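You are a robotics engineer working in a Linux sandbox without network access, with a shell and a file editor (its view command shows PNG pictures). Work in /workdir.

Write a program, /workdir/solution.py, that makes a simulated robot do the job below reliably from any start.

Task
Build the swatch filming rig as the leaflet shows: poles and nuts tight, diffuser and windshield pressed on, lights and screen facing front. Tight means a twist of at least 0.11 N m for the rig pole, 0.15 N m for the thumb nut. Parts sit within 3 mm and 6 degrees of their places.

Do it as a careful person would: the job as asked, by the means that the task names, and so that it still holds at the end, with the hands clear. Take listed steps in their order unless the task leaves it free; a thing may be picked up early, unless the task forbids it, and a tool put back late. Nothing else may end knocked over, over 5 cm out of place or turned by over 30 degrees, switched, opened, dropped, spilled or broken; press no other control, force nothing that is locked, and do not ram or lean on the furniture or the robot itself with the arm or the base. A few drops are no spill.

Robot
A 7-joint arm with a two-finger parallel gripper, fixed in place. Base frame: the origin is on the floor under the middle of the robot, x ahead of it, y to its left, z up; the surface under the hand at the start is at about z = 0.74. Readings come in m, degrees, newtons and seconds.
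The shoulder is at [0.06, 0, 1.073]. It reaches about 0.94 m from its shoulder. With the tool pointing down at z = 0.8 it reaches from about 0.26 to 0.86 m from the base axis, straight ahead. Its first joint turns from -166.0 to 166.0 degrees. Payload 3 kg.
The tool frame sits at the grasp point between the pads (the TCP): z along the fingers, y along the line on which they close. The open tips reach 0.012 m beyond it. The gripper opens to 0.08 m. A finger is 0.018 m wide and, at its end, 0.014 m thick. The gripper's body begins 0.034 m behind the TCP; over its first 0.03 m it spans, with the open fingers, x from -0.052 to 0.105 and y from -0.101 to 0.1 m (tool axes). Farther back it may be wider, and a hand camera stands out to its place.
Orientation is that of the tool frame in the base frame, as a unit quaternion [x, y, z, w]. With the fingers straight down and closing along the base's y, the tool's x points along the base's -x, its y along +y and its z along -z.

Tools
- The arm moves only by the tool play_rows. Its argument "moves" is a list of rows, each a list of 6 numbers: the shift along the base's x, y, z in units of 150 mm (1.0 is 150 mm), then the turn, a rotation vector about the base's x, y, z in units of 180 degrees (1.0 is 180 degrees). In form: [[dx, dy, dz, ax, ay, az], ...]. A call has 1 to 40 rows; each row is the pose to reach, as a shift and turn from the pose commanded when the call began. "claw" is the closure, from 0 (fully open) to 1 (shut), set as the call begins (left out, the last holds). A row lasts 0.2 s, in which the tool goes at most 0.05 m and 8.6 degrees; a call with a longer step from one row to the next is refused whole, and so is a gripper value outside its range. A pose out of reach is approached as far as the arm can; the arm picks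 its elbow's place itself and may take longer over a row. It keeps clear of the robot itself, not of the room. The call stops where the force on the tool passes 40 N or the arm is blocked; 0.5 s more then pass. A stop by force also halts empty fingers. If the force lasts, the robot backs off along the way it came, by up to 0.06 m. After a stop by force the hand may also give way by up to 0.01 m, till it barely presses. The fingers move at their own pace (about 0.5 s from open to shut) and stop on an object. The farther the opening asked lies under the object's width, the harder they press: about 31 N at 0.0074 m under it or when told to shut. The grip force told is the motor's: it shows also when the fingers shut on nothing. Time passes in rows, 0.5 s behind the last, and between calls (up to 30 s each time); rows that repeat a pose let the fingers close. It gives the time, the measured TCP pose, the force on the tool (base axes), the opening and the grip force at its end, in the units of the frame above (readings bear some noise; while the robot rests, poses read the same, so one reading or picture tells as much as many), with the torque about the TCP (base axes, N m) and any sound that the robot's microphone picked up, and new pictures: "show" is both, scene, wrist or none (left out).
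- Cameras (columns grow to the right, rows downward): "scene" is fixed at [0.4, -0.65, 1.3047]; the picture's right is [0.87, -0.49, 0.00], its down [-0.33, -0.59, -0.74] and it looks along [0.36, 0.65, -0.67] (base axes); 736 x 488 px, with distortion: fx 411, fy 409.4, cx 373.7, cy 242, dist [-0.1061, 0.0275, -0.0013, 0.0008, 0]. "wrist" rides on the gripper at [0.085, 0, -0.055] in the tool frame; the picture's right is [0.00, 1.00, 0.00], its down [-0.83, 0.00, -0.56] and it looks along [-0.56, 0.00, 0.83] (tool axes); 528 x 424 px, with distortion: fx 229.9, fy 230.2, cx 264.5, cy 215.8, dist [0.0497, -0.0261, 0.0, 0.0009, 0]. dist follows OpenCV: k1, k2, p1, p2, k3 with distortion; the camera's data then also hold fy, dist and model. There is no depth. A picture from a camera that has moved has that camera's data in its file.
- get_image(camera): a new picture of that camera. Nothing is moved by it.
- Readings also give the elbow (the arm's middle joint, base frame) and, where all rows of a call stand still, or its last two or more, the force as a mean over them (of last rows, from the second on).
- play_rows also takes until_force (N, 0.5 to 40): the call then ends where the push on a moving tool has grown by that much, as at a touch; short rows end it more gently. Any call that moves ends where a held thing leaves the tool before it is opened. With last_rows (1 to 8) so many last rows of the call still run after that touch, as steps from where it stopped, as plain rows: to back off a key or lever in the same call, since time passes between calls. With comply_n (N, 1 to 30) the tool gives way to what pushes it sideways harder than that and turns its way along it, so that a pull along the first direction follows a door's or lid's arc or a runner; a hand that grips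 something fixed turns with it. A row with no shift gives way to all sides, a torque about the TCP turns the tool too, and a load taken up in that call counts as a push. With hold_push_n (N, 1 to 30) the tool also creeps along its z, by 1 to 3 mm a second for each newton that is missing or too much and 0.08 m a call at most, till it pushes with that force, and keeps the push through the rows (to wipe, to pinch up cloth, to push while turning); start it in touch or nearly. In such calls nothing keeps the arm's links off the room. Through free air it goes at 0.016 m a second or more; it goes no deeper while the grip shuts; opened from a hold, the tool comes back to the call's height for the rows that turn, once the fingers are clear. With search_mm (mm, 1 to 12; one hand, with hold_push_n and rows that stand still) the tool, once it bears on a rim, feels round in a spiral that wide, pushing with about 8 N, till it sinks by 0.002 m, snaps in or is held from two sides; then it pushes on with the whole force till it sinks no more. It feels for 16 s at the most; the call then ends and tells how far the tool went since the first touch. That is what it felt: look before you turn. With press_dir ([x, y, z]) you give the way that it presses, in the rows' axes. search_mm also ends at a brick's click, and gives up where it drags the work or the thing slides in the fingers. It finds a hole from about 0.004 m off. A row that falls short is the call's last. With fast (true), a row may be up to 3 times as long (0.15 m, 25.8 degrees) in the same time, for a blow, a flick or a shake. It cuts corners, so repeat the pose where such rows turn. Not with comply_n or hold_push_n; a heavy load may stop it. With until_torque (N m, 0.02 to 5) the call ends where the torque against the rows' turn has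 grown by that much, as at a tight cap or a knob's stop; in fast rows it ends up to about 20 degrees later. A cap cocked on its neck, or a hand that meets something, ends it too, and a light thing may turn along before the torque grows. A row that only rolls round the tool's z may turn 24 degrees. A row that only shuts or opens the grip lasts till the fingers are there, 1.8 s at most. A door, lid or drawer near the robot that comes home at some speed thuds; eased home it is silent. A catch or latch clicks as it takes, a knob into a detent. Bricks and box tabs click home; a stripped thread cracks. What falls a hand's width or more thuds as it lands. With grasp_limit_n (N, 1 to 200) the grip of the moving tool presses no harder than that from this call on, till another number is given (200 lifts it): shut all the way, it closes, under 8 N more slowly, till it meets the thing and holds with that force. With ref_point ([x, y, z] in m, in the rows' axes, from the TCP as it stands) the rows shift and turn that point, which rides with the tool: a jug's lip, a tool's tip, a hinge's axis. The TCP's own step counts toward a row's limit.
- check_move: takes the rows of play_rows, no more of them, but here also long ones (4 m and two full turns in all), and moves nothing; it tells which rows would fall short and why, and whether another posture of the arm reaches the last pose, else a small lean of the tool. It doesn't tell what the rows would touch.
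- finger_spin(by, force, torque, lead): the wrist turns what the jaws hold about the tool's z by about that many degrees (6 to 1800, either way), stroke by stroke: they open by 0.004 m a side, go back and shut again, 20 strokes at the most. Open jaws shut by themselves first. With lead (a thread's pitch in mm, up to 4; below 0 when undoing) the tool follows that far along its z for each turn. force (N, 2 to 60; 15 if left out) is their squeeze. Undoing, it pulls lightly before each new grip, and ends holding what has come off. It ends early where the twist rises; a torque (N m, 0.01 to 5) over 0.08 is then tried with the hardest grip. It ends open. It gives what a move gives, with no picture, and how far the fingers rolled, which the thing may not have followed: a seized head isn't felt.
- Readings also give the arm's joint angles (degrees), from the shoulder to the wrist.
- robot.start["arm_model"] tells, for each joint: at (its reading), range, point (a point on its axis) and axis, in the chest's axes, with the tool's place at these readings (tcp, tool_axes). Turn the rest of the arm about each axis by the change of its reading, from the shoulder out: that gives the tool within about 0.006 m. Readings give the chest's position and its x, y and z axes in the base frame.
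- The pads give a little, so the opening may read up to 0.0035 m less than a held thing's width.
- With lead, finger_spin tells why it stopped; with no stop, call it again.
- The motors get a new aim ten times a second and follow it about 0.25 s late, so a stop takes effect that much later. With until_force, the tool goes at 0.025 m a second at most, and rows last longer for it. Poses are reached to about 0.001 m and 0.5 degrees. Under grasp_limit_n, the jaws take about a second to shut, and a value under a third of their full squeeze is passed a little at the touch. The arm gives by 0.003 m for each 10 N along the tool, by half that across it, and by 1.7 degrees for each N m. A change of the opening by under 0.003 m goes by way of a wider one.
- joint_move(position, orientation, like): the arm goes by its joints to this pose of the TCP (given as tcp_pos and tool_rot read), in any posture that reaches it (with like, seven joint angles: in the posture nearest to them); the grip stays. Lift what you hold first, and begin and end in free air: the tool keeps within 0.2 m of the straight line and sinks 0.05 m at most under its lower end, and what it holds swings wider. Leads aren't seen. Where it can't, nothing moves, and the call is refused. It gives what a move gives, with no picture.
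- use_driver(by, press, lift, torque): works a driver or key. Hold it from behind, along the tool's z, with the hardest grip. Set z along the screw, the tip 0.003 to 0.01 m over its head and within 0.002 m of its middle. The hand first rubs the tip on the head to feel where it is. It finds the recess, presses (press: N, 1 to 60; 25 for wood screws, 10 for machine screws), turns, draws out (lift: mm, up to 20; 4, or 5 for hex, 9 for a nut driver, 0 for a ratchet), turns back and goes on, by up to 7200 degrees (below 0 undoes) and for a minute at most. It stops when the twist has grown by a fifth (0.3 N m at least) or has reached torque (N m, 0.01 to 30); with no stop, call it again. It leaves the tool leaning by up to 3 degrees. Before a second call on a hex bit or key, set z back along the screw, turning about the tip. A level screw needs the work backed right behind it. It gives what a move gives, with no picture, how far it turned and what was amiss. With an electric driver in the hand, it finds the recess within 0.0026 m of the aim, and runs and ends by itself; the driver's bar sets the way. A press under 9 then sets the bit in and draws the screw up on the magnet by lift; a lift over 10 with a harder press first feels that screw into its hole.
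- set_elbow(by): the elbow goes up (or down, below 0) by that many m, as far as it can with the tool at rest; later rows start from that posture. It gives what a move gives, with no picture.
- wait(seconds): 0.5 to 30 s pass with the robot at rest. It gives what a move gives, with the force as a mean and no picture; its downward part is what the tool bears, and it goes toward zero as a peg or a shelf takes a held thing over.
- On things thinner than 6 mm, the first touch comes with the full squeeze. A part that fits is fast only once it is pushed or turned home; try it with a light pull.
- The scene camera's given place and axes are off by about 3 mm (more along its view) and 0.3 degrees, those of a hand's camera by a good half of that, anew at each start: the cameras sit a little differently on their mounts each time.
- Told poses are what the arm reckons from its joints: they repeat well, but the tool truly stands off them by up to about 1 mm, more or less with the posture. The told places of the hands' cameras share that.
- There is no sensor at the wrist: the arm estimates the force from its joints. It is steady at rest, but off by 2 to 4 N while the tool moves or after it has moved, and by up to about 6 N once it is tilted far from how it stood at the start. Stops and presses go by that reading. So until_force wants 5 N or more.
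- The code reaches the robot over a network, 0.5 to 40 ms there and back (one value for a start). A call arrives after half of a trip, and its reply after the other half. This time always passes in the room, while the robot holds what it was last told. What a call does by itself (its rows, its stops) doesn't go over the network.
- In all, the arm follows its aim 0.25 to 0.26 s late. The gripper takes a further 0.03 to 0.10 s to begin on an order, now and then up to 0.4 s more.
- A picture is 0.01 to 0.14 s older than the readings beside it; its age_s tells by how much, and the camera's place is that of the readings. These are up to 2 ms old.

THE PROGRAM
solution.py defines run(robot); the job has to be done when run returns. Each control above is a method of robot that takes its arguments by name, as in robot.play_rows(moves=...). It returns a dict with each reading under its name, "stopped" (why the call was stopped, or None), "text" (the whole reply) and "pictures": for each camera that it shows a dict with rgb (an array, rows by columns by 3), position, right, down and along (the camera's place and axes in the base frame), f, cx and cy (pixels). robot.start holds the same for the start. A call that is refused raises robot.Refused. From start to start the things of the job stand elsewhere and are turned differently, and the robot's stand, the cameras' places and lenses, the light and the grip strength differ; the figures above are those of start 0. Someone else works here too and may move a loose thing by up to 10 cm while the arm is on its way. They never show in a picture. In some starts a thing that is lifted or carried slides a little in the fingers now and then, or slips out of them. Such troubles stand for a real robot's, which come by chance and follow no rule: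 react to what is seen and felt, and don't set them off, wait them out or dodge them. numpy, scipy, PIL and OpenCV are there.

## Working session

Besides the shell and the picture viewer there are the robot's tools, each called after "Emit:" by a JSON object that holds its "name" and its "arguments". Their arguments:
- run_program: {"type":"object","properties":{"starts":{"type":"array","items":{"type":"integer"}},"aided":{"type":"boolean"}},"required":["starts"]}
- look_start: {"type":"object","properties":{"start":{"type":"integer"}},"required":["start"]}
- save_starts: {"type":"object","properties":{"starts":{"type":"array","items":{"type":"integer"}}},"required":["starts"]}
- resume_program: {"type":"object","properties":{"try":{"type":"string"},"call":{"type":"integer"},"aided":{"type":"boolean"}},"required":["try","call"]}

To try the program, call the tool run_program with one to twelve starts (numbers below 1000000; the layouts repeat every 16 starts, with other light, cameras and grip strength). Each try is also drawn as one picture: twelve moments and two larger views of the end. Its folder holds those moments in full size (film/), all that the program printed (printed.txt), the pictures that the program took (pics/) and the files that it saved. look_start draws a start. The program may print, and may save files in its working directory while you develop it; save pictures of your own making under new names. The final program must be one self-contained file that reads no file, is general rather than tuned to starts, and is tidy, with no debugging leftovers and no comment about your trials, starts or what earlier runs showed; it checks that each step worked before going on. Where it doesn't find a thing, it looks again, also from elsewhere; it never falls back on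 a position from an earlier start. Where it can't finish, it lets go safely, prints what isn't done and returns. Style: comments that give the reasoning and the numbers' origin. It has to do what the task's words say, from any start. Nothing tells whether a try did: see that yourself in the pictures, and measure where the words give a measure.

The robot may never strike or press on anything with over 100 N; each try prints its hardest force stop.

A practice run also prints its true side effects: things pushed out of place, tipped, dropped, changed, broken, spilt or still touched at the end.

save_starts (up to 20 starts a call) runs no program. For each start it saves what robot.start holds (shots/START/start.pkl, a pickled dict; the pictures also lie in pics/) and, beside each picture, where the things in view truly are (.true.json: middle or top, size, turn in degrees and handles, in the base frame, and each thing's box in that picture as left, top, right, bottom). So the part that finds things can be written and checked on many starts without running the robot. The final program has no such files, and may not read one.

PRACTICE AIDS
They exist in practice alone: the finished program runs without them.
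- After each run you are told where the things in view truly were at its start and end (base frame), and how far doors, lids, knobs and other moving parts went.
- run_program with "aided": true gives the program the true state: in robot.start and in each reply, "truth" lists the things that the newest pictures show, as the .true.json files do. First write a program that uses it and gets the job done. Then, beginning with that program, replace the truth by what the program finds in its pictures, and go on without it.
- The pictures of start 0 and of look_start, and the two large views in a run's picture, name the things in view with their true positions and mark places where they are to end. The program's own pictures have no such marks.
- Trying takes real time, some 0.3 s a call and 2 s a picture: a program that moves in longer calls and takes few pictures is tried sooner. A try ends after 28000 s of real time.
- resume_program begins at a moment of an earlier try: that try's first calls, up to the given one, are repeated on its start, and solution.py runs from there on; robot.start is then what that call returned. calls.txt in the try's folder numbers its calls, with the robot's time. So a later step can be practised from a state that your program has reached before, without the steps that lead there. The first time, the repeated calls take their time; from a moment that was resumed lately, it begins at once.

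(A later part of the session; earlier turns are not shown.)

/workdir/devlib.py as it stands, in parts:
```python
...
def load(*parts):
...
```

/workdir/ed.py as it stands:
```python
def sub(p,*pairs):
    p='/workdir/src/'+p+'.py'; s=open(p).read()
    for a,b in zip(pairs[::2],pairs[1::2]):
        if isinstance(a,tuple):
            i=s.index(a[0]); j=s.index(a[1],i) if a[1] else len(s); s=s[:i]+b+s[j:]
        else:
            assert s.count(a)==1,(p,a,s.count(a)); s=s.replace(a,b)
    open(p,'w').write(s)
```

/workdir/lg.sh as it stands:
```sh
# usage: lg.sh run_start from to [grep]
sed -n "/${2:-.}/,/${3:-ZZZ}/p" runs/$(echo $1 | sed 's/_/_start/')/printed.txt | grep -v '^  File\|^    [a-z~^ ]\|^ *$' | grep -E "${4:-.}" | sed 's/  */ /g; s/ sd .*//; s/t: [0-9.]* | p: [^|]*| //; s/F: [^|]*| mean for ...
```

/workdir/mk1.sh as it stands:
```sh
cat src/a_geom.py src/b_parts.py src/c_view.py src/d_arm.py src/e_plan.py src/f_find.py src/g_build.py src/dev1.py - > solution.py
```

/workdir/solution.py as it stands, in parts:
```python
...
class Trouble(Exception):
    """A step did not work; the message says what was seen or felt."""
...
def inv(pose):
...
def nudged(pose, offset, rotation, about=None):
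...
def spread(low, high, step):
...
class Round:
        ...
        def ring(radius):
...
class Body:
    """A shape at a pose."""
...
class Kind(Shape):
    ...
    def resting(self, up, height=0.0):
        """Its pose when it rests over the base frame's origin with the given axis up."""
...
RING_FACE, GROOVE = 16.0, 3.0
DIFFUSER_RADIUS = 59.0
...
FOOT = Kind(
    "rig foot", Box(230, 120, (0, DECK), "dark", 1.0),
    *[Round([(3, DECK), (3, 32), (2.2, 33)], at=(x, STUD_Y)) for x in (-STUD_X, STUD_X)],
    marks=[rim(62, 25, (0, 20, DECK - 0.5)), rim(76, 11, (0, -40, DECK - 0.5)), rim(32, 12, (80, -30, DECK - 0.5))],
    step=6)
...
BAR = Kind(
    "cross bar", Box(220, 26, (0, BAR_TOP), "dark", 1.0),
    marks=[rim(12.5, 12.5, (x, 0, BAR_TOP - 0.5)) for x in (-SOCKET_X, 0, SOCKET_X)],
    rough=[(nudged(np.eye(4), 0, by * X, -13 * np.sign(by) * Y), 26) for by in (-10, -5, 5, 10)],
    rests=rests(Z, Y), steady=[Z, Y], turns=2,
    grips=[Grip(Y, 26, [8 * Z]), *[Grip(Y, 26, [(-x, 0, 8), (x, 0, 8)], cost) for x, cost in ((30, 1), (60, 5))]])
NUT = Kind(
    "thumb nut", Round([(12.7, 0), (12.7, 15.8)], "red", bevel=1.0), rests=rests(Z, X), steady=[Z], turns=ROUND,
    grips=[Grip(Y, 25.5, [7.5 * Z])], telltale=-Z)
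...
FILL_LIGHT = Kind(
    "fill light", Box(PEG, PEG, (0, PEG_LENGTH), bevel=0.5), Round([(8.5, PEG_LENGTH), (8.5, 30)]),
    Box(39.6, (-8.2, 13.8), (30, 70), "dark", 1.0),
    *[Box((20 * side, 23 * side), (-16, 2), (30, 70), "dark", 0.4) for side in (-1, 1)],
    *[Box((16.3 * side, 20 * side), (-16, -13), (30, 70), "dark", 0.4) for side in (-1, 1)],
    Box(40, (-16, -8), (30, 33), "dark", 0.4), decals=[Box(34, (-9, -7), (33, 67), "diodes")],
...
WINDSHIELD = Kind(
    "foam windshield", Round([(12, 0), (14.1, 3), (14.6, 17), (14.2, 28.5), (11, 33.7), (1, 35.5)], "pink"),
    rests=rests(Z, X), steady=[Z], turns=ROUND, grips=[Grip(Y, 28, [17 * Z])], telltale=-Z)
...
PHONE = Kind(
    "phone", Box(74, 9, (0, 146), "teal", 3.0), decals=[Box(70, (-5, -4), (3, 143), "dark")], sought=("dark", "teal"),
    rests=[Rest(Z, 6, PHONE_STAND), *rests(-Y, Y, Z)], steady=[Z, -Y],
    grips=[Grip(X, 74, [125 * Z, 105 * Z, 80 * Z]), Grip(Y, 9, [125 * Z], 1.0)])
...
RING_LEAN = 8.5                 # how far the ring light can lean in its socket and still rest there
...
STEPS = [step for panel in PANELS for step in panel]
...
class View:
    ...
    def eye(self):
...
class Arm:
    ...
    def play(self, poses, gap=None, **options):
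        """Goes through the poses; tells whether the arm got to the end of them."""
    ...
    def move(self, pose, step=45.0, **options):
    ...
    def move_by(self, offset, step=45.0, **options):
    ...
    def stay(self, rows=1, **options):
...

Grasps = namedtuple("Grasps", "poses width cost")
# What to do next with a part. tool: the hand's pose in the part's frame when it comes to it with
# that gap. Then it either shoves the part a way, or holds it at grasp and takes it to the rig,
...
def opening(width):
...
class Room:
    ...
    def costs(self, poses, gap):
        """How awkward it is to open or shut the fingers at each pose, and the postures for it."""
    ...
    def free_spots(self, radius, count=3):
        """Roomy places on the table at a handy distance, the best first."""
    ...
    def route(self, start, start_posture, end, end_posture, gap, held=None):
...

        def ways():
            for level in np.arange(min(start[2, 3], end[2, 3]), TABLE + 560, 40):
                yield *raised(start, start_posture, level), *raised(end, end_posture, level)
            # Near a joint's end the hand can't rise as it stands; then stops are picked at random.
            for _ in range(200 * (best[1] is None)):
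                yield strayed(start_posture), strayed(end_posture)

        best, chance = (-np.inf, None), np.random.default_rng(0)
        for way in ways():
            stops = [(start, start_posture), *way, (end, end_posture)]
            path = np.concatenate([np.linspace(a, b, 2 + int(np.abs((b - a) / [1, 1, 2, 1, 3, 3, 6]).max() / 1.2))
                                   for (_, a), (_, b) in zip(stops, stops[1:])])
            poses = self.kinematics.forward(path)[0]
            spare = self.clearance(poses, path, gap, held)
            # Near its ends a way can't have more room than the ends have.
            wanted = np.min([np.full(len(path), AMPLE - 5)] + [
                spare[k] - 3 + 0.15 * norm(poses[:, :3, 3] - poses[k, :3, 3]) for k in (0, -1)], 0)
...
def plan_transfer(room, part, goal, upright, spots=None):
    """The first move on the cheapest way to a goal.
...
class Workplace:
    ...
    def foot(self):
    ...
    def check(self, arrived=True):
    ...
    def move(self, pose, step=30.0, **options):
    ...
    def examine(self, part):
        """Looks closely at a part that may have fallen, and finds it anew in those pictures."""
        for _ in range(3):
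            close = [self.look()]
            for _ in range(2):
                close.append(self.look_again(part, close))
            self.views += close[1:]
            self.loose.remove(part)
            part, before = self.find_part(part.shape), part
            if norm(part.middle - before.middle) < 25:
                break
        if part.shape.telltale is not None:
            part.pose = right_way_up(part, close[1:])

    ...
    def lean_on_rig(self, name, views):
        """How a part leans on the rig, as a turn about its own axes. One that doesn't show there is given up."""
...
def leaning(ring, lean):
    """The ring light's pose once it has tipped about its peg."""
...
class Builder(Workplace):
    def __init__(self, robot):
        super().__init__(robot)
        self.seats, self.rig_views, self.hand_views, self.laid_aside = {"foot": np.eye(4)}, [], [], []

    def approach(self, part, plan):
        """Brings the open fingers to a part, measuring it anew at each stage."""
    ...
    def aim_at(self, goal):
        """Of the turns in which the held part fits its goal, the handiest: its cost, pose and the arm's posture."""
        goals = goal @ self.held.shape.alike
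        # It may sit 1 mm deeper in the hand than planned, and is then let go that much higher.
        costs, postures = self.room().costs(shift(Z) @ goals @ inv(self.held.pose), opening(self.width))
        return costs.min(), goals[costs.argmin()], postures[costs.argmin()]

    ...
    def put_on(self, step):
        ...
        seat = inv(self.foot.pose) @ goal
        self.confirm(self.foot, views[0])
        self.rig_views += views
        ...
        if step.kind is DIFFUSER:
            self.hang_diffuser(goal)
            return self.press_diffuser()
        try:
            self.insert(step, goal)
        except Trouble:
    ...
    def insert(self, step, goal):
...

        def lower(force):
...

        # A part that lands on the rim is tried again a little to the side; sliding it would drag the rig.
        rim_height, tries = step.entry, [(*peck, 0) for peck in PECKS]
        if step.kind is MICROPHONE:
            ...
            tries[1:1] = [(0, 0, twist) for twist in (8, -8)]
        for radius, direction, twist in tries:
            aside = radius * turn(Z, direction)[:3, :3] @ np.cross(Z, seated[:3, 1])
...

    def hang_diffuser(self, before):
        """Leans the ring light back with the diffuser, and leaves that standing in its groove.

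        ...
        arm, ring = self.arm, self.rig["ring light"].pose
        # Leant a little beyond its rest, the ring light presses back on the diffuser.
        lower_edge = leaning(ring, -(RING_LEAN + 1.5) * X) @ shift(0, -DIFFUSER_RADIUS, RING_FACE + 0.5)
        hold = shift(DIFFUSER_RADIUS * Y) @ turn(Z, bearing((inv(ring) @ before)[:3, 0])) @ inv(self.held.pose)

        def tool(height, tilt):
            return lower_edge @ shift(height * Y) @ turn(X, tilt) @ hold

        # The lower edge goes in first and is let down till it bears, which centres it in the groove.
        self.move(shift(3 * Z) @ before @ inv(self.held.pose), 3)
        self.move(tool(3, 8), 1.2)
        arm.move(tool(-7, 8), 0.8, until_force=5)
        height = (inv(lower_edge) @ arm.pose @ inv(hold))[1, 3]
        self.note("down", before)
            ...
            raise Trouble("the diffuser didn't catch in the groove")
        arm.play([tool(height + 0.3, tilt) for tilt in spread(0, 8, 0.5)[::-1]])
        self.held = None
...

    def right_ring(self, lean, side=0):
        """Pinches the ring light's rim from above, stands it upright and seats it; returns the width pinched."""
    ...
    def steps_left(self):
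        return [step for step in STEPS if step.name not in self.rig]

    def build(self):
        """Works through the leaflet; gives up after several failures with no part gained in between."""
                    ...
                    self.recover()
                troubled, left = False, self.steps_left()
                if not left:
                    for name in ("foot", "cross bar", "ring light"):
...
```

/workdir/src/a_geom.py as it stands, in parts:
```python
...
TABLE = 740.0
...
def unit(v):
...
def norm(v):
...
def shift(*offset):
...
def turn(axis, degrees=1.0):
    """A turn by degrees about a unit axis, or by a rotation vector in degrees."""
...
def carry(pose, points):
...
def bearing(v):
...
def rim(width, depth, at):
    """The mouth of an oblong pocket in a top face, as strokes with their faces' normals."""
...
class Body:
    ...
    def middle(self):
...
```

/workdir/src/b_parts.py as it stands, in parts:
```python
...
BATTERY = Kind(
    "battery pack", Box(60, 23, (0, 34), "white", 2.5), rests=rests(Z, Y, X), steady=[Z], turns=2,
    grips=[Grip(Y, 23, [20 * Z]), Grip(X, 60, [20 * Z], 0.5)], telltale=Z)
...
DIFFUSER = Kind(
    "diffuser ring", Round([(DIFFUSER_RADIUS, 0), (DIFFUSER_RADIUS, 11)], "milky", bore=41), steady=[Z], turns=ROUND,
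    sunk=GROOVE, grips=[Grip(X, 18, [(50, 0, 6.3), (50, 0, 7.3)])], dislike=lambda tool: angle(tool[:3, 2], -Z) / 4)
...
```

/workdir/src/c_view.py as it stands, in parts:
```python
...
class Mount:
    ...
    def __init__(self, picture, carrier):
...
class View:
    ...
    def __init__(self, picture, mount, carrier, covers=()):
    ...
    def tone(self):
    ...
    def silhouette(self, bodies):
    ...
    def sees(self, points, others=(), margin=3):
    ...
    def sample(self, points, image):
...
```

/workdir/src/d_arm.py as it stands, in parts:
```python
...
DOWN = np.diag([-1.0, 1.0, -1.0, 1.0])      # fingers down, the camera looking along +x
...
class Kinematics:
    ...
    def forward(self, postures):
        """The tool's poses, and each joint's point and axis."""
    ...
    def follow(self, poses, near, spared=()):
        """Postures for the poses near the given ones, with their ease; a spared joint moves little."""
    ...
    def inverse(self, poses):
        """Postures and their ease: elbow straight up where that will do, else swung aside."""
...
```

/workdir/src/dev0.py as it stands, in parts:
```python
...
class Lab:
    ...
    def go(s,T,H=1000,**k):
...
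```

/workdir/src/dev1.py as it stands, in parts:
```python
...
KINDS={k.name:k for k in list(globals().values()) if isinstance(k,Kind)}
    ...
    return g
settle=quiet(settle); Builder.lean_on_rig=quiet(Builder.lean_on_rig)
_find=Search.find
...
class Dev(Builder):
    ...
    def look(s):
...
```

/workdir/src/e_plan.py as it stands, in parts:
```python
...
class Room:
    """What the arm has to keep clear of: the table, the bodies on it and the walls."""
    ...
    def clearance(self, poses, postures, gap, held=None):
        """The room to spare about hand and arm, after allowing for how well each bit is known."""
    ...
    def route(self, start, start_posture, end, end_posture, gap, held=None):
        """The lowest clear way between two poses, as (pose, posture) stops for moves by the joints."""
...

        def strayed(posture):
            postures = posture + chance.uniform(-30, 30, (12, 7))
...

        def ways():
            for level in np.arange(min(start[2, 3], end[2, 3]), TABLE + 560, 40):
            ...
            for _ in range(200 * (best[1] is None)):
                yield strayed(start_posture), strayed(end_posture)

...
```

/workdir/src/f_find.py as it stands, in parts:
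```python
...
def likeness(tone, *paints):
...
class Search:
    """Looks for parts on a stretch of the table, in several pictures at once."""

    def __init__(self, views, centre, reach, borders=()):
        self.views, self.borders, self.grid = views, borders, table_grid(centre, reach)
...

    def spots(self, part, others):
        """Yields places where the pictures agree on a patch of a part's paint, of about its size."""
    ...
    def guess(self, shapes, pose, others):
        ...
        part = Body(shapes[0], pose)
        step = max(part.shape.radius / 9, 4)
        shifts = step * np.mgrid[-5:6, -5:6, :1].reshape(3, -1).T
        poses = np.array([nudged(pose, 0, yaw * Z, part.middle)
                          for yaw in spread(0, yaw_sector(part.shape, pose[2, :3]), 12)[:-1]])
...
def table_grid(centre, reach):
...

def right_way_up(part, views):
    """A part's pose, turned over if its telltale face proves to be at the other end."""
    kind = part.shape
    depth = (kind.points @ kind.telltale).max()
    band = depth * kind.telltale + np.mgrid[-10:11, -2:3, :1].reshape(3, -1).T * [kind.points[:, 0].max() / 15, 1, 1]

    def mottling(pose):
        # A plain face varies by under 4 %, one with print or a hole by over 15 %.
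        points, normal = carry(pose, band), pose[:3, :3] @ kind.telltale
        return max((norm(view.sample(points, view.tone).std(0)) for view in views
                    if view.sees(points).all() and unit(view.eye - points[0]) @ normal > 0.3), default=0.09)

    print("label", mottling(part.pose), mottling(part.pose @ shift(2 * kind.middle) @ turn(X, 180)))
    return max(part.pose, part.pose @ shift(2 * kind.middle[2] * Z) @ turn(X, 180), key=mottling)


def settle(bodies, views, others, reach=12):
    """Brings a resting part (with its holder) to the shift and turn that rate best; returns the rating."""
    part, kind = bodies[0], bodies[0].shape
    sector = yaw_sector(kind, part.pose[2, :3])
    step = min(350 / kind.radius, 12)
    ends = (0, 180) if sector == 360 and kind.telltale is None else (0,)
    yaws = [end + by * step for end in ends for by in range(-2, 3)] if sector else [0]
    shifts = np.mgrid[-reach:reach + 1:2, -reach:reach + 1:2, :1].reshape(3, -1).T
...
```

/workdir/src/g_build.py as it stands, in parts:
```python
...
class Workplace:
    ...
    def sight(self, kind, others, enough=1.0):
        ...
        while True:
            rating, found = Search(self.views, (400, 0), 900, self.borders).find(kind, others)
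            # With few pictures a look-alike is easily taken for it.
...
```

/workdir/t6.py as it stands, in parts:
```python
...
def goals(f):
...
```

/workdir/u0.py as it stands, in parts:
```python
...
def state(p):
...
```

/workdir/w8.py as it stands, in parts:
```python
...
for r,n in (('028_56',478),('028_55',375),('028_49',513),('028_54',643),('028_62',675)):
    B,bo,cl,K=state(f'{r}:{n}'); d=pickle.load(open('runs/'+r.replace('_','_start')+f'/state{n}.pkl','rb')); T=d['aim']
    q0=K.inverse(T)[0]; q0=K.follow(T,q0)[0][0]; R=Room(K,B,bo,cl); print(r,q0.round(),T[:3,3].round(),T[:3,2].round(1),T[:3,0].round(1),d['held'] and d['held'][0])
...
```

View /workdir/pics/a.png

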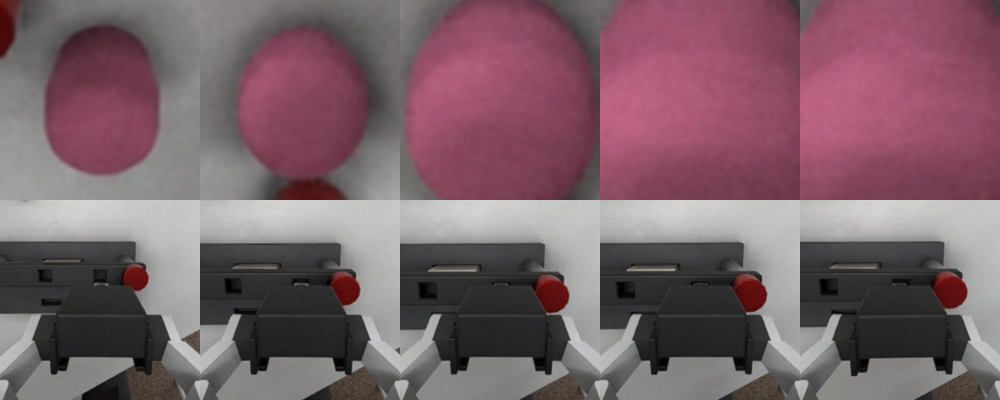

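```bash
cd /workdir; cat > /tmp/e.py <<'E'
from ed import sub
sub('f_find',('''    def __init__(self, views, centre, reach, borders=()):''','''    def spots('''),'''    def __init__(self, views, borders, leaflet):
        self.views, self.borders, self.leaflet, self.grid = views, borders, leaflet, table_grid((400, 0), 900)
        self.painted = functools.cache(self.painted)

    def painted(self, view, paints):
        """For each pixel, how like the paints it is and whether it counts; the leaflet shows all paints."""
        alike, counts = likeness(view.tone, *paints), view.unhidden * (1 - view.silhouette(self.leaflet))
        if "milky" in paints:
            # Its tint is hardly other than the table's, but it shows as a band lighter than either side.
            alike *= cv2.morphologyEx(view.tone[..., 0], cv2.MORPH_TOPHAT, np.ones((31, 31))) > 0.1
        return np.dstack([alike * counts, counts])

''','''"""Looks for parts on a stretch of the table, in several pictures at once."""''','''"""Looks for parts on the table, in several pictures at once."""''',
'''        step = max(part.shape.radius / 9, 4)
        shifts = step * np.mgrid[-5:6, -5:6, :1].reshape(3, -1).T
''','''        # A spot of the diffuser lies on its ring, far from its middle.
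        step, reach = max(part.shape.radius / 9, 4), 9 if part.shape is DIFFUSER else 5
        shifts = step * np.mgrid[-reach:reach + 1, -reach:reach + 1, :1].reshape(3, -1).T
''',('''def right_way_up''','''def settle('''),'''def right_way_up(part, views):
    """A part's pose, turned over if its telltale face proves to be at the other end."""
    kind = part.shape
    depth = (kind.points @ kind.telltale).max()
    band = depth * kind.telltale + np.mgrid[-10:11, -2:3, :1].reshape(3, -1).T * [kind.points[:, 0].max() / 15, 1, 1]

    def evidence(levels):
        # A plain face varies by under 6 %; print makes that over 15 %, and a hole is over 40 % darker than its rim.
        if kind is BATTERY:
            return levels.std() - 0.1
        return min(levels[:10].mean(), levels[-10:].mean()) - levels[40:65].mean() - 0.2

    def shown(pose):
        points, normal = carry(pose, band), pose[:3, :3] @ kind.telltale
        facing = [unit(view.eye - points[0]) @ normal * view.sees(points).all() for view in views]
        view = views[np.argmax(facing)]
        return evidence(view.sample(points, view.tone)[:, 0]) * (max(facing) > 0.25)

    print("label", shown(part.pose), shown(part.pose @ shift(2 * kind.middle[2] * Z) @ turn(X, 180)))
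    return max(part.pose, part.pose @ shift(2 * kind.middle[2] * Z) @ turn(X, 180), key=shown)


''')
sub('g_build','''Search(self.views, (400, 0), 900, self.borders).find''','''Search(self.views, self.borders, self.fixtures[:1]).find''')
sub('e_plan',('''        def strayed(posture):''','''        def ways():'''),'''        def strayed(posture, count):
            """Some stops in a row, each the highest of a few postures picked at random about the last."""
            for _ in range(count):
                postures = np.clip(posture + chance.uniform(-25, 25, (20, 7)), *self.kinematics.limits + [[10], [-10]])
                postures[:, 3] = np.clip(postures[:, 3], 60, 150)
                pose, posture = max(zip(self.kinematics.forward(postures)[0], postures), key=lambda stop: stop[0][2, 3])
                yield pose, posture

''','''yield strayed(start_posture), strayed(end_posture)''','''yield *strayed(start_posture, chance.integers(4)), *[*strayed(end_posture, chance.integers(4))][::-1]''')
E
PYTHONPATH=. python3 /tmp/e.py; python3 w8.py | grep -v " [12] 0\."; sed -n '/^class View/,/^class Edges/p' src/c_view.py | head -90
```

```text
028_56 [-77.   8.  63. 144. 155.  47.  21.] [615. -86. 981.] [ 1.   0.1 -0.2] [ 0.2 -0.2  1. ] None
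   [-93.  20.  78. 142. 156.  42.   9.] 0.56 [25.] 6 9.2s
   [-97.  31.  81. 141. 157.  38.  -2.] 0.47 [25.] 5 9.1s
   [-101.   55.   83.  139.  164.   30.  -31.] 0.00 [25.] 5 9.5s
028_55 [ -14.  -19.   63.  155.  148.   24. -139.] [387. 301. 945.] [ 0.5  0.6 -0.6] [-0.4 -0.5 -0.8] None
028_49 [-37.   3.  18. 146. 155.  50.  27.] [ 597. -131.  981.] [ 1.   0.  -0.2] [ 0.2 -0.3  1. ] None
028_54 [-73.  20.  62. 144. 162.  49. -97.] [619. -54. 945.] [ 1.   0.1 -0.2] [-0.1  1.   0. ] None
   [ -80.   25.   68.  143.  162.   48. -103.] 0.15 [25.] 4 7.6s
   [ -86.   34.   72.  142.  162.   45. -112.] 0.14 [25.] 6 7.8s
   [ -93.   54.   77.  141.  164.   39. -133.] 0.00 [25.] 5 4.5s
028_62 [ -16.  -15.    0.  164. -157.   51.  -12.] [ 486. -160.  993.] [ 0.8 -0.5 -0.2] [ 0.1 -0.1  1. ] None
class View:
    """One picture. Its place is reckoned from the tool's pose, so that eye and hand share one error."""

    def __init__(self, picture, mount, carrier, covers=()):
        self.mount, self.carrier, self.covers = mount, carrier, list(covers)
        self.focal = np.array([picture["f"], picture.get("fy", picture["f"])])
        self.centre = np.array([picture["cx"], picture["cy"]])
        self.dist = picture.get("dist", np.zeros(5))
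        rgb = np.asarray(picture["rgb"], np.float32)
        self.size = np.array(rgb.shape[1::-1])
        few = cv2.blur(rgb, (5, 5))[:2 * len(rgb) // 3:4, ::4].reshape(-1, 3)
        level = few.min(1)
        self.rgb = rgb / np.median(few[level >= np.percentile(level, 70)], 0)

    def tone(self):
        smooth = cv2.GaussianBlur(self.rgb, None, 0.9) + 0.03
        return np.log(np.dstack([smooth.mean(2), smooth[..., :2] / smooth[..., 1:]]))

    def unhidden(self):
        """An image that is 0 at the picture's border and where the hand is in the way, else 1."""
        return np.pad(1 - self.silhouette(self.covers)[2:-2, 2:-2], 2)

    def from_hand(self):
        """The same picture placed in the tool's frame, in which a held part keeps still."""
        view = copy.copy(self)
        view.carrier, view.covers = np.eye(4), [Body(self.covers[0].shape, np.eye(4))]
        return view

    def silhouette(self, bodies):
        pixels = np.mgrid[1:self.size[0]:3, 1:self.size[1]:3].T.astype(np.float32)
        rays = cv2.undistortPoints((pixels.reshape(-1, 1, 2) - self.centre) / self.focal, np.eye(3), np.array(self.dist))
        far = carry(self.pose, 3000 * np.c_[rays[:, 0], np.ones(len(rays))]).reshape(*pixels.shape[:2], 3)
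        hit = sum((body.blocks(self.eye, far, 2) for body in bodies), np.zeros(pixels.shape[:2])) > 0
        return cv2.resize(hit.astype(np.float32), self.size)

    @property
    def pose(self):
        return self.carrier @ self.mount.told @ self.mount.error

    @property
    def eye(self):
        return self.pose[:3, 3]

    def project(self, points):
        """Pixels of base-frame points (OpenCV's lens model); far off the picture if out of view."""
        local = carry(inv(self.pose), points)
        depth = np.maximum(local[..., 2], 1e-3)
        x, y = np.clip(local[..., 0] / depth, -9, 9), np.clip(local[..., 1] / depth, -9, 9)
        k1, k2, p1, p2, k3 = self.dist
        r = x * x + y * y
        gain = 1 + r * (k1 + r * (k2 + r * k3))
        bent = np.stack([x * gain + 2 * p1 * x * y + p2 * (r + 2 * x * x),
                         y * gain + 2 * p2 * x * y + p1 * (r + 2 * y * y)], -1)
        return np.where(r[..., None] < 2.6, bent * self.focal + self.centre, -999).astype(np.float32)

    def sees(self, points, others=(), margin=3):
        pixels = self.project(points)
        seen = ((pixels > margin) & (pixels < self.size - 1 - margin)).all(-1)
        for body in [*self.covers, *others]:
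            if seen.any():
                seen[seen] = ~body.blocks(self.eye, points[seen] + 3 * unit(self.eye - points[seen]), 1.2)
        return seen

    def sample(self, points, image):
        return read_off(image, self.project(points))


def read_off(image, pixels):
    values = cv2.remap(image, pixels.reshape(len(pixels), -1, 2), None, cv2.INTER_LINEAR,
                       borderMode=cv2.BORDER_REPLICATE)
    return values.reshape(pixels.shape[:-1] + image.shape[2:])


class Edges:
```

```bash
cd /workdir; cat > w11.py <<'E'
from u0 import *
for r,n,q in (('028_56',478,[-97,31,81,141,157,38,-2]),('028_54',643,[-86,34,72,142,162,45,-112])):
    B,bo,cl,K=state(f'{r}:{n}'); d=pickle.load(open('runs/'+r.replace('_','_start')+f'/state{n}.pkl','rb')); T=d['aim']
    q=K.follow(T,q)[0][0]; R=Room(K,B,bo,cl)
    p=T[:3,3]*(X+Y)+1120*Z
    E=shift(p)@turn(Z,bearing(p-K.shoulder)-90)@DOWN; qe=K.inverse(E)[0][0]
    st=[(T,q)]+R.route(T,q,E,qe,80); print(R.walls)
    for (_,a),(P,b) in zip(st,st[1:]):
        path=np.linspace(a,b,12); poses=K.forward(path)[0]; print(b.round(),P[:3,3].round(),R.clearance(poses,path,80).round())
E
python3 w11.py
```

```text
[(array([ 1., -0.,  0.]), np.float64(1027.8796636357374)), (array([0., 1., 0.]), np.float64(475.97393132060995))]
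[-120.   55.  104.  150.  154.   54.   14.] [ 584. -104. 1168.] [25. 18. 14. 17. 22. 25. 25. 25. 25. 25. 25. 25.]
[-114.   60.  122.  127.  154.   77.   -7.] [ 533. -177. 1525.] [25. 25. 25. 25. 25. 25. 25. 25. 25. 25. 25. 25.]
[ 24. -20.  -0.  66.  -8.  25.  59.] [ 389.  147. 1871.] [25. 25. 25. 25. 25. 25. 25. 25. 25. 25. 25. 25.]
[  3. -22.  -6.  89.   8.  50.  82.] [ 562.  -29. 1611.] [25. 25. 25. 25. 25. 25. 25. 25. 25. 25. 25. 25.]
[ -9.   1.   0. 111.   0.  69.  90.] [ 615.  -86. 1120.] [25. 25. 25. 25. 25. 25. 25. 25. 25. 25. 25. 25.]
[(array([1.  , 0.01, 0.  ]), np.float64(1030.9705534345549)), (array([-0.01,  1.  ,  0.  ]), np.float64(476.3101085203836))]
[ -77.   34.   81.  150.  140.   67. -136.] [ 577.  162. 1036.] [25. 25. 25. 25. 25. 25. 25. 25. 25. 25. 25. 25.]
[ -98.   46.  101.  126.  125.   50. -128.] [ 676.  -14. 1278.] [25. 25. 25. 25. 19. 10.  9. 16. 25. 25. 25. 25.]
[  1. -41.  21.  60.  12.  31. 101.] [  29.  217. 1929.] [25. 25. 25. 25. 25. 25. 25. 25. 25. 25. 25. 25.]
[ 16. -22.   2.  72.  -7.  47.  96.] [ 457.  126. 1768.] [25. 25. 25. 25. 25. 25. 25. 25. 25. 25. 25. 25.]
[ -9. -15.  -8.  89. -19.  64.  94.] [ 565. -215. 1497.] [25. 25. 25. 25. 25. 25. 25. 25. 25. 25. 25. 25.]
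[ -5.   1.   0. 111.   0.  69.  90.] [ 619.  -54. 1120.] [25. 25. 25. 25. 25. 25. 25. 25. 25. 25. 25. 25.]
```

```bash
cd /workdir; cat > /tmp/e.py <<'E'
from ed import sub
sub('e_plan',('''        def strayed(posture, count):''','''        def ways():'''),'''        def strayed(posture):
            """Up to three stops, each the nearest to the free air overhead of some picked at random about the last."""
            overhead = (start[:3, 3] + end[:3, 3] + self.kinematics.shoulder) / 3 * (X + Y) + (TABLE + 560) * Z
            for _ in range(chance.integers(4)):
                postures = np.clip(posture + chance.uniform(-25, 25, (20, 7)), *self.kinematics.limits + [[10], [-10]])
                postures[:, 3] = np.clip(postures[:, 3], 60, 155)
                poses = self.kinematics.forward(postures)[0]
                best = norm(poses[:, :3, 3] - overhead).argmin()
                posture = postures[best]
                yield poses[best], posture

''','''yield *strayed(start_posture, chance.integers(4)), *[*strayed(end_posture, chance.integers(4))][::-1]''','''yield *strayed(start_posture), *reversed([*strayed(end_posture)])''')
E
PYTHONPATH=. python3 /tmp/e.py; python3 w8.py | grep -v " [12] 0\.\|^028"; python3 w11.py
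```

```text
   [-93.  20.  78. 142. 156.  42.   9.] 0.56 [25.] 7 3.0s
   [-97.  31.  81. 141. 157.  38.  -2.] 0.47 [25.] 6 0.9s
   [-101.   55.   83.  139.  164.   30.  -31.] 0.00 [25.] 7 1.8s
   [ -80.   25.   68.  143.  162.   48. -103.] 0.15 [25.] 7 3.2s
   [ -86.   34.   72.  142.  162.   45. -112.] 0.14 [25.] 6 1.1s
   [ -93.   54.   77.  141.  164.   39. -133.] 0.00 [25.] 4 1.2s
[(array([ 1., -0.,  0.]), np.float64(1027.8796636357374)), (array([0., 1., 0.]), np.float64(475.97393132060995))]
[-106.   40.   92.  155.  151.   56.    3.] [ 573.   -5. 1027.] [25. 25. 25. 25. 25. 25. 25. 25. 25. 25. 25. 25.]
[-115.   64.  100.  155.  132.   58.    2.] [ 551.  -19. 1176.] [25. 25. 25. 25. 25. 25. 25. 25. 25. 25. 25. 25.]
[-122.   72.  118.  155.  108.   45.    7.] [ 483.   27. 1282.] [25. 25. 25. 25. 25. 25. 25. 25. 25. 25. 25. 25.]
[-12. -28.  20. 125. -17.  97.  97.] [ 415.   -2. 1209.] [25. 25. 25. 25. 25. 25. 25. 25. 25. 25. 25. 25.]
[-20. -15.  24. 120.  -3.  92. 108.] [ 476.   21. 1146.] [25. 25. 25. 25. 25. 25. 25. 25. 25. 25. 25. 25.]
[ -9.   1.   0. 111.   0.  69.  90.] [ 615.  -86. 1120.] [25. 25. 25. 25. 25. 25. 25. 25. 25. 25. 25. 25.]
[(array([1.  , 0.01, 0.  ]), np.float64(1030.9705534345549)), (array([-0.01,  1.  ,  0.  ]), np.float64(476.3101085203836))]
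[-88.  33.  82. 150. 152.  67. -92.] [ 608.   47. 1031.] [25. 25. 25. 24. 25. 25. 25. 25. 25. 25. 25. 25.]
[-101.   38.   96.  155.  147.   82.  -82.] [ 580.   47. 1142.] [25. 25. 25. 25. 25. 25. 25. 25. 25. 25. 25. 25.]
[-93.  43.  81. 155. 125.  99. -58.] [ 542.   45. 1148.] [25. 25. 25. 25. 25. 25. 25. 25. 25. 25. 25. 25.]
[ -8. -28.  20. 125. -17.  97.  97.] [ 415.   18. 1209.] [25. 25. 25. 25. 25. 25. 25. 25. 25. 25. 25. 25.]
[-17. -15.  24. 120.  -3.  92. 108.] [ 473.   45. 1146.] [25. 25. 25. 25. 25. 25. 25. 25. 25. 25. 25. 25.]
[ -5.   1.   0. 111.   0.  69.  90.] [ 619.  -54. 1120.] [25. 25. 25. 25. 25. 25. 25. 25. 25. 25. 25. 25.]
```

```bash
cd /workdir; cat > /tmp/e.py <<'E'
from ed import sub
sub('e_plan','''        best, chance = (-np.inf, None), np.random.default_rng(0)
''','''        best = -np.inf, None
''','chance.integers(4)','CHANCE.integers(4)','chance.uniform','CHANCE.uniform','''
Grasps = namedtuple''','''CHANCE = np.random.default_rng(0)

Grasps = namedtuple''')
sub('g_build',('''        for radius, direction, twist in tries:''','''    def hang_diffuser'''),'''        jams = 0
        for radius, direction, twist in tries:
            aside = radius * turn(Z, direction)[:3, :3] @ np.cross(Z, seated[:3, 1])
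            arm.move_by((seated[2, 3] + rim_height + 2.5 - arm.aim[2, 3]) * Z, 4)
            self.move(nudged(seated, aside + (rim_height + 2.5) * Z, twist * Z, goal[:3, 3]), 4)
            height = lower(6)
            if height > rim_height - 1.3:
                rim_height = max(rim_height, height - 1)
            elif step.torque or pushed_home(10) or pushed_home(18):
                return
            elif (jams := jams + 1) == 3:
                break
        raise Trouble(f"the {step.name} didn't go in")

''','''        # A part that lands on the rim is tried again a little to the side; sliding it would drag the rig.
''','''        def pushed_home(force):
            short = lower(force) - rim_height + step.entry
            return arm.snapped if step.kind is WINDSHIELD else short < 2.5

        # A part that lands on the rim or jams is tried again a little to the side; sliding it would drag the rig.
''',('''        arm.play([tool(height + 0.3, tilt) for tilt in''','''    def right_ring'''),'''        # It is laid flat; then the ring light is eased onto its rest, lest it spring forward when let go.
        self.check(arm.play([tool(height + 0.3, tilt) for tilt in spread(0, 8, 0.5)[::-1]]
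                            + [tool(height + 0.3, 0, beyond) for beyond in spread(-0.5, 1.5, 0.25)[::-1]]))
        self.held, self.hanging = None, True
        self.rig["diffuser"] = Body(DIFFUSER, ring @ shift(RING_FACE * Z))
        arm.stay(3, gap=opening(self.width))
        self.rig_views = []
        for _ in range(2):
            arm.move_by(35 * ring[:3, 2], 4)
            self.rig_views.append(self.look())

    def press_diffuser(self):
        """Pinches the hanging diffuser and the ring light together until the catch is heard."""
        for side in (0, 35, -35):
            if self.right_ring(self.lean_on_rig("ring light", self.rig_views), side) < RING_FACE + GROOVE + 2:
                del self.rig["diffuser"]
                raise Trouble("the diffuser has fallen off the ring light")
            if self.arm.snapped:
                self.hanging = False
                return
        raise Trouble("the diffuser didn't snap on")

''',('''        # Leant a little beyond its rest''','''        # The lower edge goes in first'''),'''        hold = shift(DIFFUSER_RADIUS * Y) @ turn(Z, bearing((inv(ring) @ before)[:3, 0])) @ inv(self.held.pose)

        def tool(height, tilt, beyond=1.5):
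            # Leant a little beyond its rest, the ring light presses back on the diffuser.
            lower_edge = leaning(ring, -(RING_LEAN + beyond) * X) @ shift(0, height - DIFFUSER_RADIUS, RING_FACE + 0.5)
            return lower_edge @ turn(X, tilt) @ hold

''','''height = (inv(lower_edge) @ arm.pose @ inv(hold))[1, 3]''','''height = (hold @ inv(tool(0, 0)) @ arm.pose @ inv(hold))[1, 3]''',
'''            self.hang_diffuser(goal)
            return self.press_diffuser()
''','''            return self.hang_diffuser(goal)
''','''self.laid_aside = {"foot": np.eye(4)}, [], [], []
''','''self.laid_aside = {"foot": np.eye(4)}, [], [], []
        self.hanging = False        # whether the diffuser is yet to be pressed on
''','''                troubled, left = False, self.steps_left()
''','''                if self.hanging and "diffuser" in self.rig:
                    self.press_diffuser()
                troubled, left = False, self.steps_left()
''','''if step.name not in self.rig]

    def build''','''if step.name not in self.rig or step.kind is DIFFUSER and self.hanging]

    def build''','''        if part.shape.telltale is not None:
''','''        # The windshield can't stand on its dome.
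        if part.shape.telltale is not None and not (part.shape is WINDSHIELD and part.pose[2, 2] > 0.9):
''','''        return costs.min(), goals[costs.argmin()]''','''        # A first stroke with the whole of the wrist's roll before it gets a thread well started.
        costs += postures[:, 6] / 2000
        return costs.min(), goals[costs.argmin()]''')
E
PYTHONPATH=. python3 /tmp/e.py; cat > x_dif3.py <<'E'
RESUME='/workdir/runs/028_start56/state478.pkl'
def HOOK(b):
    b.hanging=True; b.rig['diffuser']=Body(DIFFUSER,b.rig['ring light'].pose@shift(RING_FACE*Z)); arm=b.arm; b.rig_views=[b.look()]
    print('X',arm.joints); arm.move_by(35*b.rig['ring light'].pose[:3,2],4); b.rig_views.append(b.look()); print('X',arm.joints)
    _s=arm.swing
    def swing(p,q):
        r=_s(p,q); print('X swing',r,q.round(),arm.joints.round()); return r
    arm.swing=swing
    b.press_diffuser(); print('X pressed')
    raise KeyboardInterrupt
E
sed -i 's/^settle=quiet(settle);/slide_in_hand=quiet(slide_in_hand); settle=quiet(settle);/' src/dev1.py
sh mk1.sh < x_dif3.py; python3 -m py_compile solution.py
cat > m1.py <<'E'
from u0 import *
import sys,glob,re
rng=np.random.default_rng(1)
run=sys.argv[1]
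txt=open('runs/%s/printed.txt'%run.replace('_','_start')).read()
seen=set()
for nm,n,kn in re.findall(r'STEP (\D+) (\d+) .*\n pick (\D+) \d',txt):
    kind=KINDS[kn]
    if kind in seen or kind is FOOT or len(sys.argv)>2 and not re.search(sys.argv[2],kn): continue
    seen.add(kind); step=[s for s in STEPS if s.kind is kind][0]
    B,bo,cl,K=state(f'{run}:{n}'); foot=B[0]; part=[b for b in B if b.shape is kind][-1]
    r=Room(K,[b for b in B if b is not part],bo,cl); goal=foot.pose@step.seat@shift(8*(kind is DIFFUSER)*Z); out=[]
    spot=r.free_spots(kind.radius)[0]
    for u in [x.up for x in kind.rests if not x.holder]+[-Z]*(kind in(NUT,BATTERY,BAR)):
        if u[2]>.9 and kind not in (FILL_LIGHT,PHONE): continue
        part.pose=shift(*spot,0)@turn(Z,rng.uniform(0,360))@kind.resting(u)
        t=time.time(); p=plan_transfer(r,part,goal,bool(step.torque))
        out.append('%s: %.0f%s (%.0fs)'%(u.astype(int),p.cost,' via %s'%p.target[2,:3].round(1) if p.target is not None else ' shove' if p.way is not None else '',time.time()-t))
    print(run,kn,' | '.join(out).replace('  ',' '),flush=True)
E
(python3 m1.py 028_57 > o1.txt 2>&1 &) 
```

```text
(no output)
```

Emit:
{"name": "resume_program", "arguments": {"try": "028_start56", "call": 478, "aided": true}}

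```text
start 56: the program ran to its end; ended at 1241 s after 17 calls; force stops 0; side effects: none; picture: runs/033_start56/film.png
truly, at the start (base frame, m): rig foot middle [0.612, -0.039, 0.756], turned -84.0 degrees; cross bar middle [0.727, -0.042, 0.748], turned 94.0 degrees; ring light middle [0.665, 0.165, 0.749], turned -90.0 degrees; microphone middle [0.49, -0.088, 0.774], turned -40.0 degrees; fill light middle [0.626, -0.277, 0.781], turned -92.0 degrees; colour filter middle [0.722, -0.229, 0.769], turned -84.0 degrees; shutter remote middle [0.832, -0.357, 0.765], turned 111.0 degrees; battery pack middle [0.518, -0.446, 0.757], turned 157.0 degrees; phone middle [0.725, -0.379, 0.819], turned -79.0 degrees; rig pole middle [0.531, 0.187, 0.789], turned -99.0 degrees; rig pole middle [0.463, 0.226, 0.789], turned -59.0 degrees; thumb nut middle [0.456, -0.157, 0.747], turned 119.0 degrees; thumb nut middle [0.551, -0.227, 0.747], turned -116.0 degrees; diffuser ring middle [0.65, 0.325, 0.745], turned -87.0 degrees; foam windshield middle [0.506, -0.336, 0.757], turned 69.0 degrees; parts block middle [0.628, -0.249, 0.749], turned -92.0 degrees
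truly, at the end (base frame, m): rig foot middle [0.612, -0.039, 0.756], turned -84.0 degrees; cross bar middle [0.641, -0.034, 0.847], turned 96.0 degrees; ring light middle [0.64, -0.035, 0.948], turned -84.0 degrees; microphone middle [0.636, 0.025, 0.877], turned -86.0 degrees; fill light middle [0.647, -0.095, 0.878], turned -84.0 degrees; colour filter middle [0.637, -0.095, 0.901], turned 96.0 degrees; shutter remote middle [0.832, -0.357, 0.765], turned 111.0 degrees; battery pack middle [0.632, -0.037, 0.769], turned -84.0 degrees; phone middle [0.725, -0.379, 0.819], turned -79.0 degrees; rig pole middle [0.652, -0.13, 0.814], turned -136.0 degrees; rig pole middle [0.631, 0.059, 0.814], turned -126.0 degrees; thumb nut middle [0.631, 0.059, 0.863], turned -160.0 degrees; thumb nut middle [0.652, -0.13, 0.863], turned 100.0 degrees; diffuser ring middle [0.628, -0.036, 0.99], turned -84.0 degrees; foam windshield middle [0.636, 0.025, 0.905], turned -120.0 degrees; leaflet middle [0.91, 0.042, 0.873], turned -94.0 degrees
```

```bash
cd /workdir; sh lg.sh 033_56 | head -30; cat o1.txt
```

```text
mount [ 1.96 -1.24 -2.43] [-0.34 0.23 0.15] 2805 478 00:19:04
X [-88.3 15.1 73.9 142.9 154.7 44.5 15. ]
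X [-108.3 12.2 91.7 149.2 152.7 46.9 17.7]
 on rig 481 ring light [0.19 0.11 0.72 0.07 0.2 ] 2
X swing True [-138. 33. 130. 135. 160. 10. 9.] [-137. 33. 130. 135. 162. 10. 7.]
X swing True [-70. 25. 65. 107. 80. 51. -46.] [-69. 24. 63. 107. 81. 53. -46.]
X swing True [ -3. 16. 0. 80. -1. 93. -98.] [ -3. 16. 1. 80. -2. 93. -98.]
X swing True [ -3. 16. 0. 91. -1. 81. -98.] [ -3. 16. 1. 91. -2. 81. -98.]
 ! 488 play_rows mF: [0.49, -0.77, 0.63] | gap: 0.0266 | heard: snap
X pressed
Traceback (most recent call last):
KeyboardInterrupt
028_57 battery pack [0 1 0]: inf (16s) | [1 0 0]: 7 via [0. 0. 1.] (10s) | [ 0 0 -1]: 16 via [1. 0. 0.] (28s)
028_57 rig pole [1 0 0]: 9 via [1. 0. 0.] (26s)
028_57 cross bar [0 1 0]: 38 shove (3s) | [ 0 0 -1]: 10 via [1. 0. 0.] (31s)
028_57 thumb nut [1 0 0]: inf (11s) | [ 0 0 -1]: inf (11s)
028_57 fill light [ 0 -1 0]: 2 (1s) | [0 1 0]: inf (15s) | [1 0 0]: inf (0s) | [-1 0 0]: inf (0s) | [ 0 0 -1]: inf (13s) | [0 0 1]: 0 (0s)
028_57 microphone [1 0 0]: 6 (5s)
028_57 colour filter [0 1 0]: 41 shove (1s)
028_57 foam windshield [1 0 0]: 42 shove (7s)
028_57 ring light [ 0 0 -1]: 10 via [0. 1. 0.] (33s)
028_57 diffuser ring 
028_57 shutter remote [0 1 0]: inf (14s) | [1 0 0]: 8 via [0. 0. 1.] (12s)
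028_57 phone [ 0 -1 0]: 5 (1s) | [0 1 0]: 8 via [0. 0. 1.] (23s) | [0 0 1]: 2 (1s)
```

```bash
cd /workdir; for f in $(grep -l "slipped" runs/0*/printed.txt); do echo "== $f"; grep -E " pick |slipped|left the|thud|TRUE MOVE|^   !" $f | grep -B3 -A1 "slipped" | grep -v '^--' | sed 's/  */ /g; s/F: [^|]*|//; s/cost .*//' | cut -c1-150; done | head -70; grep -c . /dev/null; for f in runs/02[6-8]*/printed.txt; do echo -n "$(echo $f | cut -c6-16):$(grep -c ' pick ' $f)/$(grep slide $f | grep -v 'way [01]\.' | wc -l)/$(grep -c slipped $f) "; done
```

```text
== runs/012_start0/printed.txt
 ! 54 play_rows t: 66.4 | p: [0.493, 0.2426, 0.8096] |  mean force: [0.33, -0.18, 3.94] | gap: 0.0212 | stops so far: 1, the hardest at 40 N | stopped
 ! 69 finger_spin t: 82.5 | p: [0.562, -0.0587, 0.8253] |  mean force: [-0.69, 1.17, 2.18] | gap: 0.0 | stops so far: 1, the hardest at 40 N | fingers
 pick rig pole 75 
TROUBLE the rig pole slipped out of the fingers
 raise Trouble(f"the {kind.name} slipped out of the fingers")
<run_path>.Trouble: the rig pole slipped out of the fingers
== runs/026_start50/printed.txt
 TRUE MOVE 206 cross bar [650. 531. 748.] [199. 540. 748.] 0 tcp [189. 539. 786.]
 pick cross bar 217 
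 ! 232 joint_move  gap: 0.0 | stopped: the held thing left the tool; the commanded pose is now the measured one
Trying again: the cross bar slipped out of the grip.
 TRUE MOVE 235 cross bar [199. 540. 748.] [222. 535. 748.] 0 tcp [ 393. 454. 1060.]
== runs/026_start51/printed.txt
 ! 66 play_rows  gap: 0.0799 | stops so far: 4, the hardest at 40 N | stopped in row 5: the force on the tool passed its limit at 40 N (the readings a
 TRUE MOVE 69 rig foot [ 427. -122. 756.] [ 430. -142. 756.] 0 tcp [417. -68. 787.]
 pick battery pack 79 
Trying again: the battery pack slipped out of the grip.
 TRUE MOVE 97 battery pack [ 546. -552. 757.] [ 519. -541. 751.] 90 tcp [ 546. -551. 1060.]
== runs/027_start50/printed.txt
 TRUE MOVE 621 ring light [323. 499. 749.] [319. 506. 749.] 0 tcp [270. 550. 785.]
 pick ring light 637 
 pick ring light 761 
Trying again: the ring light slipped out of the grip.
 TRUE MOVE 780 ring light [319. 506. 749.] [238. 825. 786.] 67 tcp [ 274. 550. 1114.]
== runs/027_start51/printed.txt
 TRUE MOVE 232 cross bar [ 705. -122. 748.] [ 428. -129. 847.] 0 tcp [ 434. -126. 882.]
 pick thumb nut 236 
 ! 254 joint_move  gap: 0.0 | heard: thud | stopped: the held thing left the tool; the commanded pose is now the measured one
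Trying again: the thumb nut slipped out of the grip.
 TRUE MOVE 257 thumb nut [ 452. -317. 747.] [ 464. -421. 747.] 0 tcp [ 351. -207. 1060.]
== runs/028_start52/printed.txt
 TRUE MOVE 77 battery pack [696. 44. 757.] [477. 171. 769.] 0 tcp [476. 172. 806.]
 pick rig pole 82 
 ! 100 joint_move  gap: 0.0 | stopped: the held thing left the tool; the commanded pose is now the measured one
Trying again: the rig pole slipped out of the grip.
 TRUE MOVE 103 rig pole [303. 694. 789.] [298. 411. 789.] 0 tcp [ 385. 241. 1060.]
 pick rig pole 115 
 TRUE MOVE 144 rig pole [298. 411. 789.] [389. 211. 814.] 0 tcp [388. 211. 856.]
 pick rig pole 148 
Trying again: the rig pole slipped out of the grip.
 TRUE MOVE 172 rig pole [389. 211. 814.] [622. -19. 789.] 0 tcp [620. -20. 867.]
 TRUE MOVE 500 foam windshield [702. 135. 757.] [422. 200. 905.] 0 tcp [420. 198. 935.]
 pick ring light 504 
 ! 520 joint_move  gap: 0.0 | heard: thud, thud
Trying again: the ring light slipped out of the grip.
 TRUE MOVE 523 ring light [455. 565. 749.] [315. 492. 749.] 0 tcp [ 455. 436. 1111.]
0
026_start48:11/0/0 026_start50:10/0/1 026_start51:5/0/1 026_start59:3/0/0 027_start48:14/0/0 027_start50:14/0/1 027_start51:10/0/1 027_start59:17/0/0 028_start49:13/4/0 028_start52:19/5/3 028_start53:6/0/0 028_start54:15/4/0 028_start55:10/2/0 028_start56:12/4/0 028_start57:16/2/0 028_start58:12/1/0 028_start60:10/2/0 028_start61:15/3/0 028_start62:16/4/0 028_start63:13/1/0 
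```

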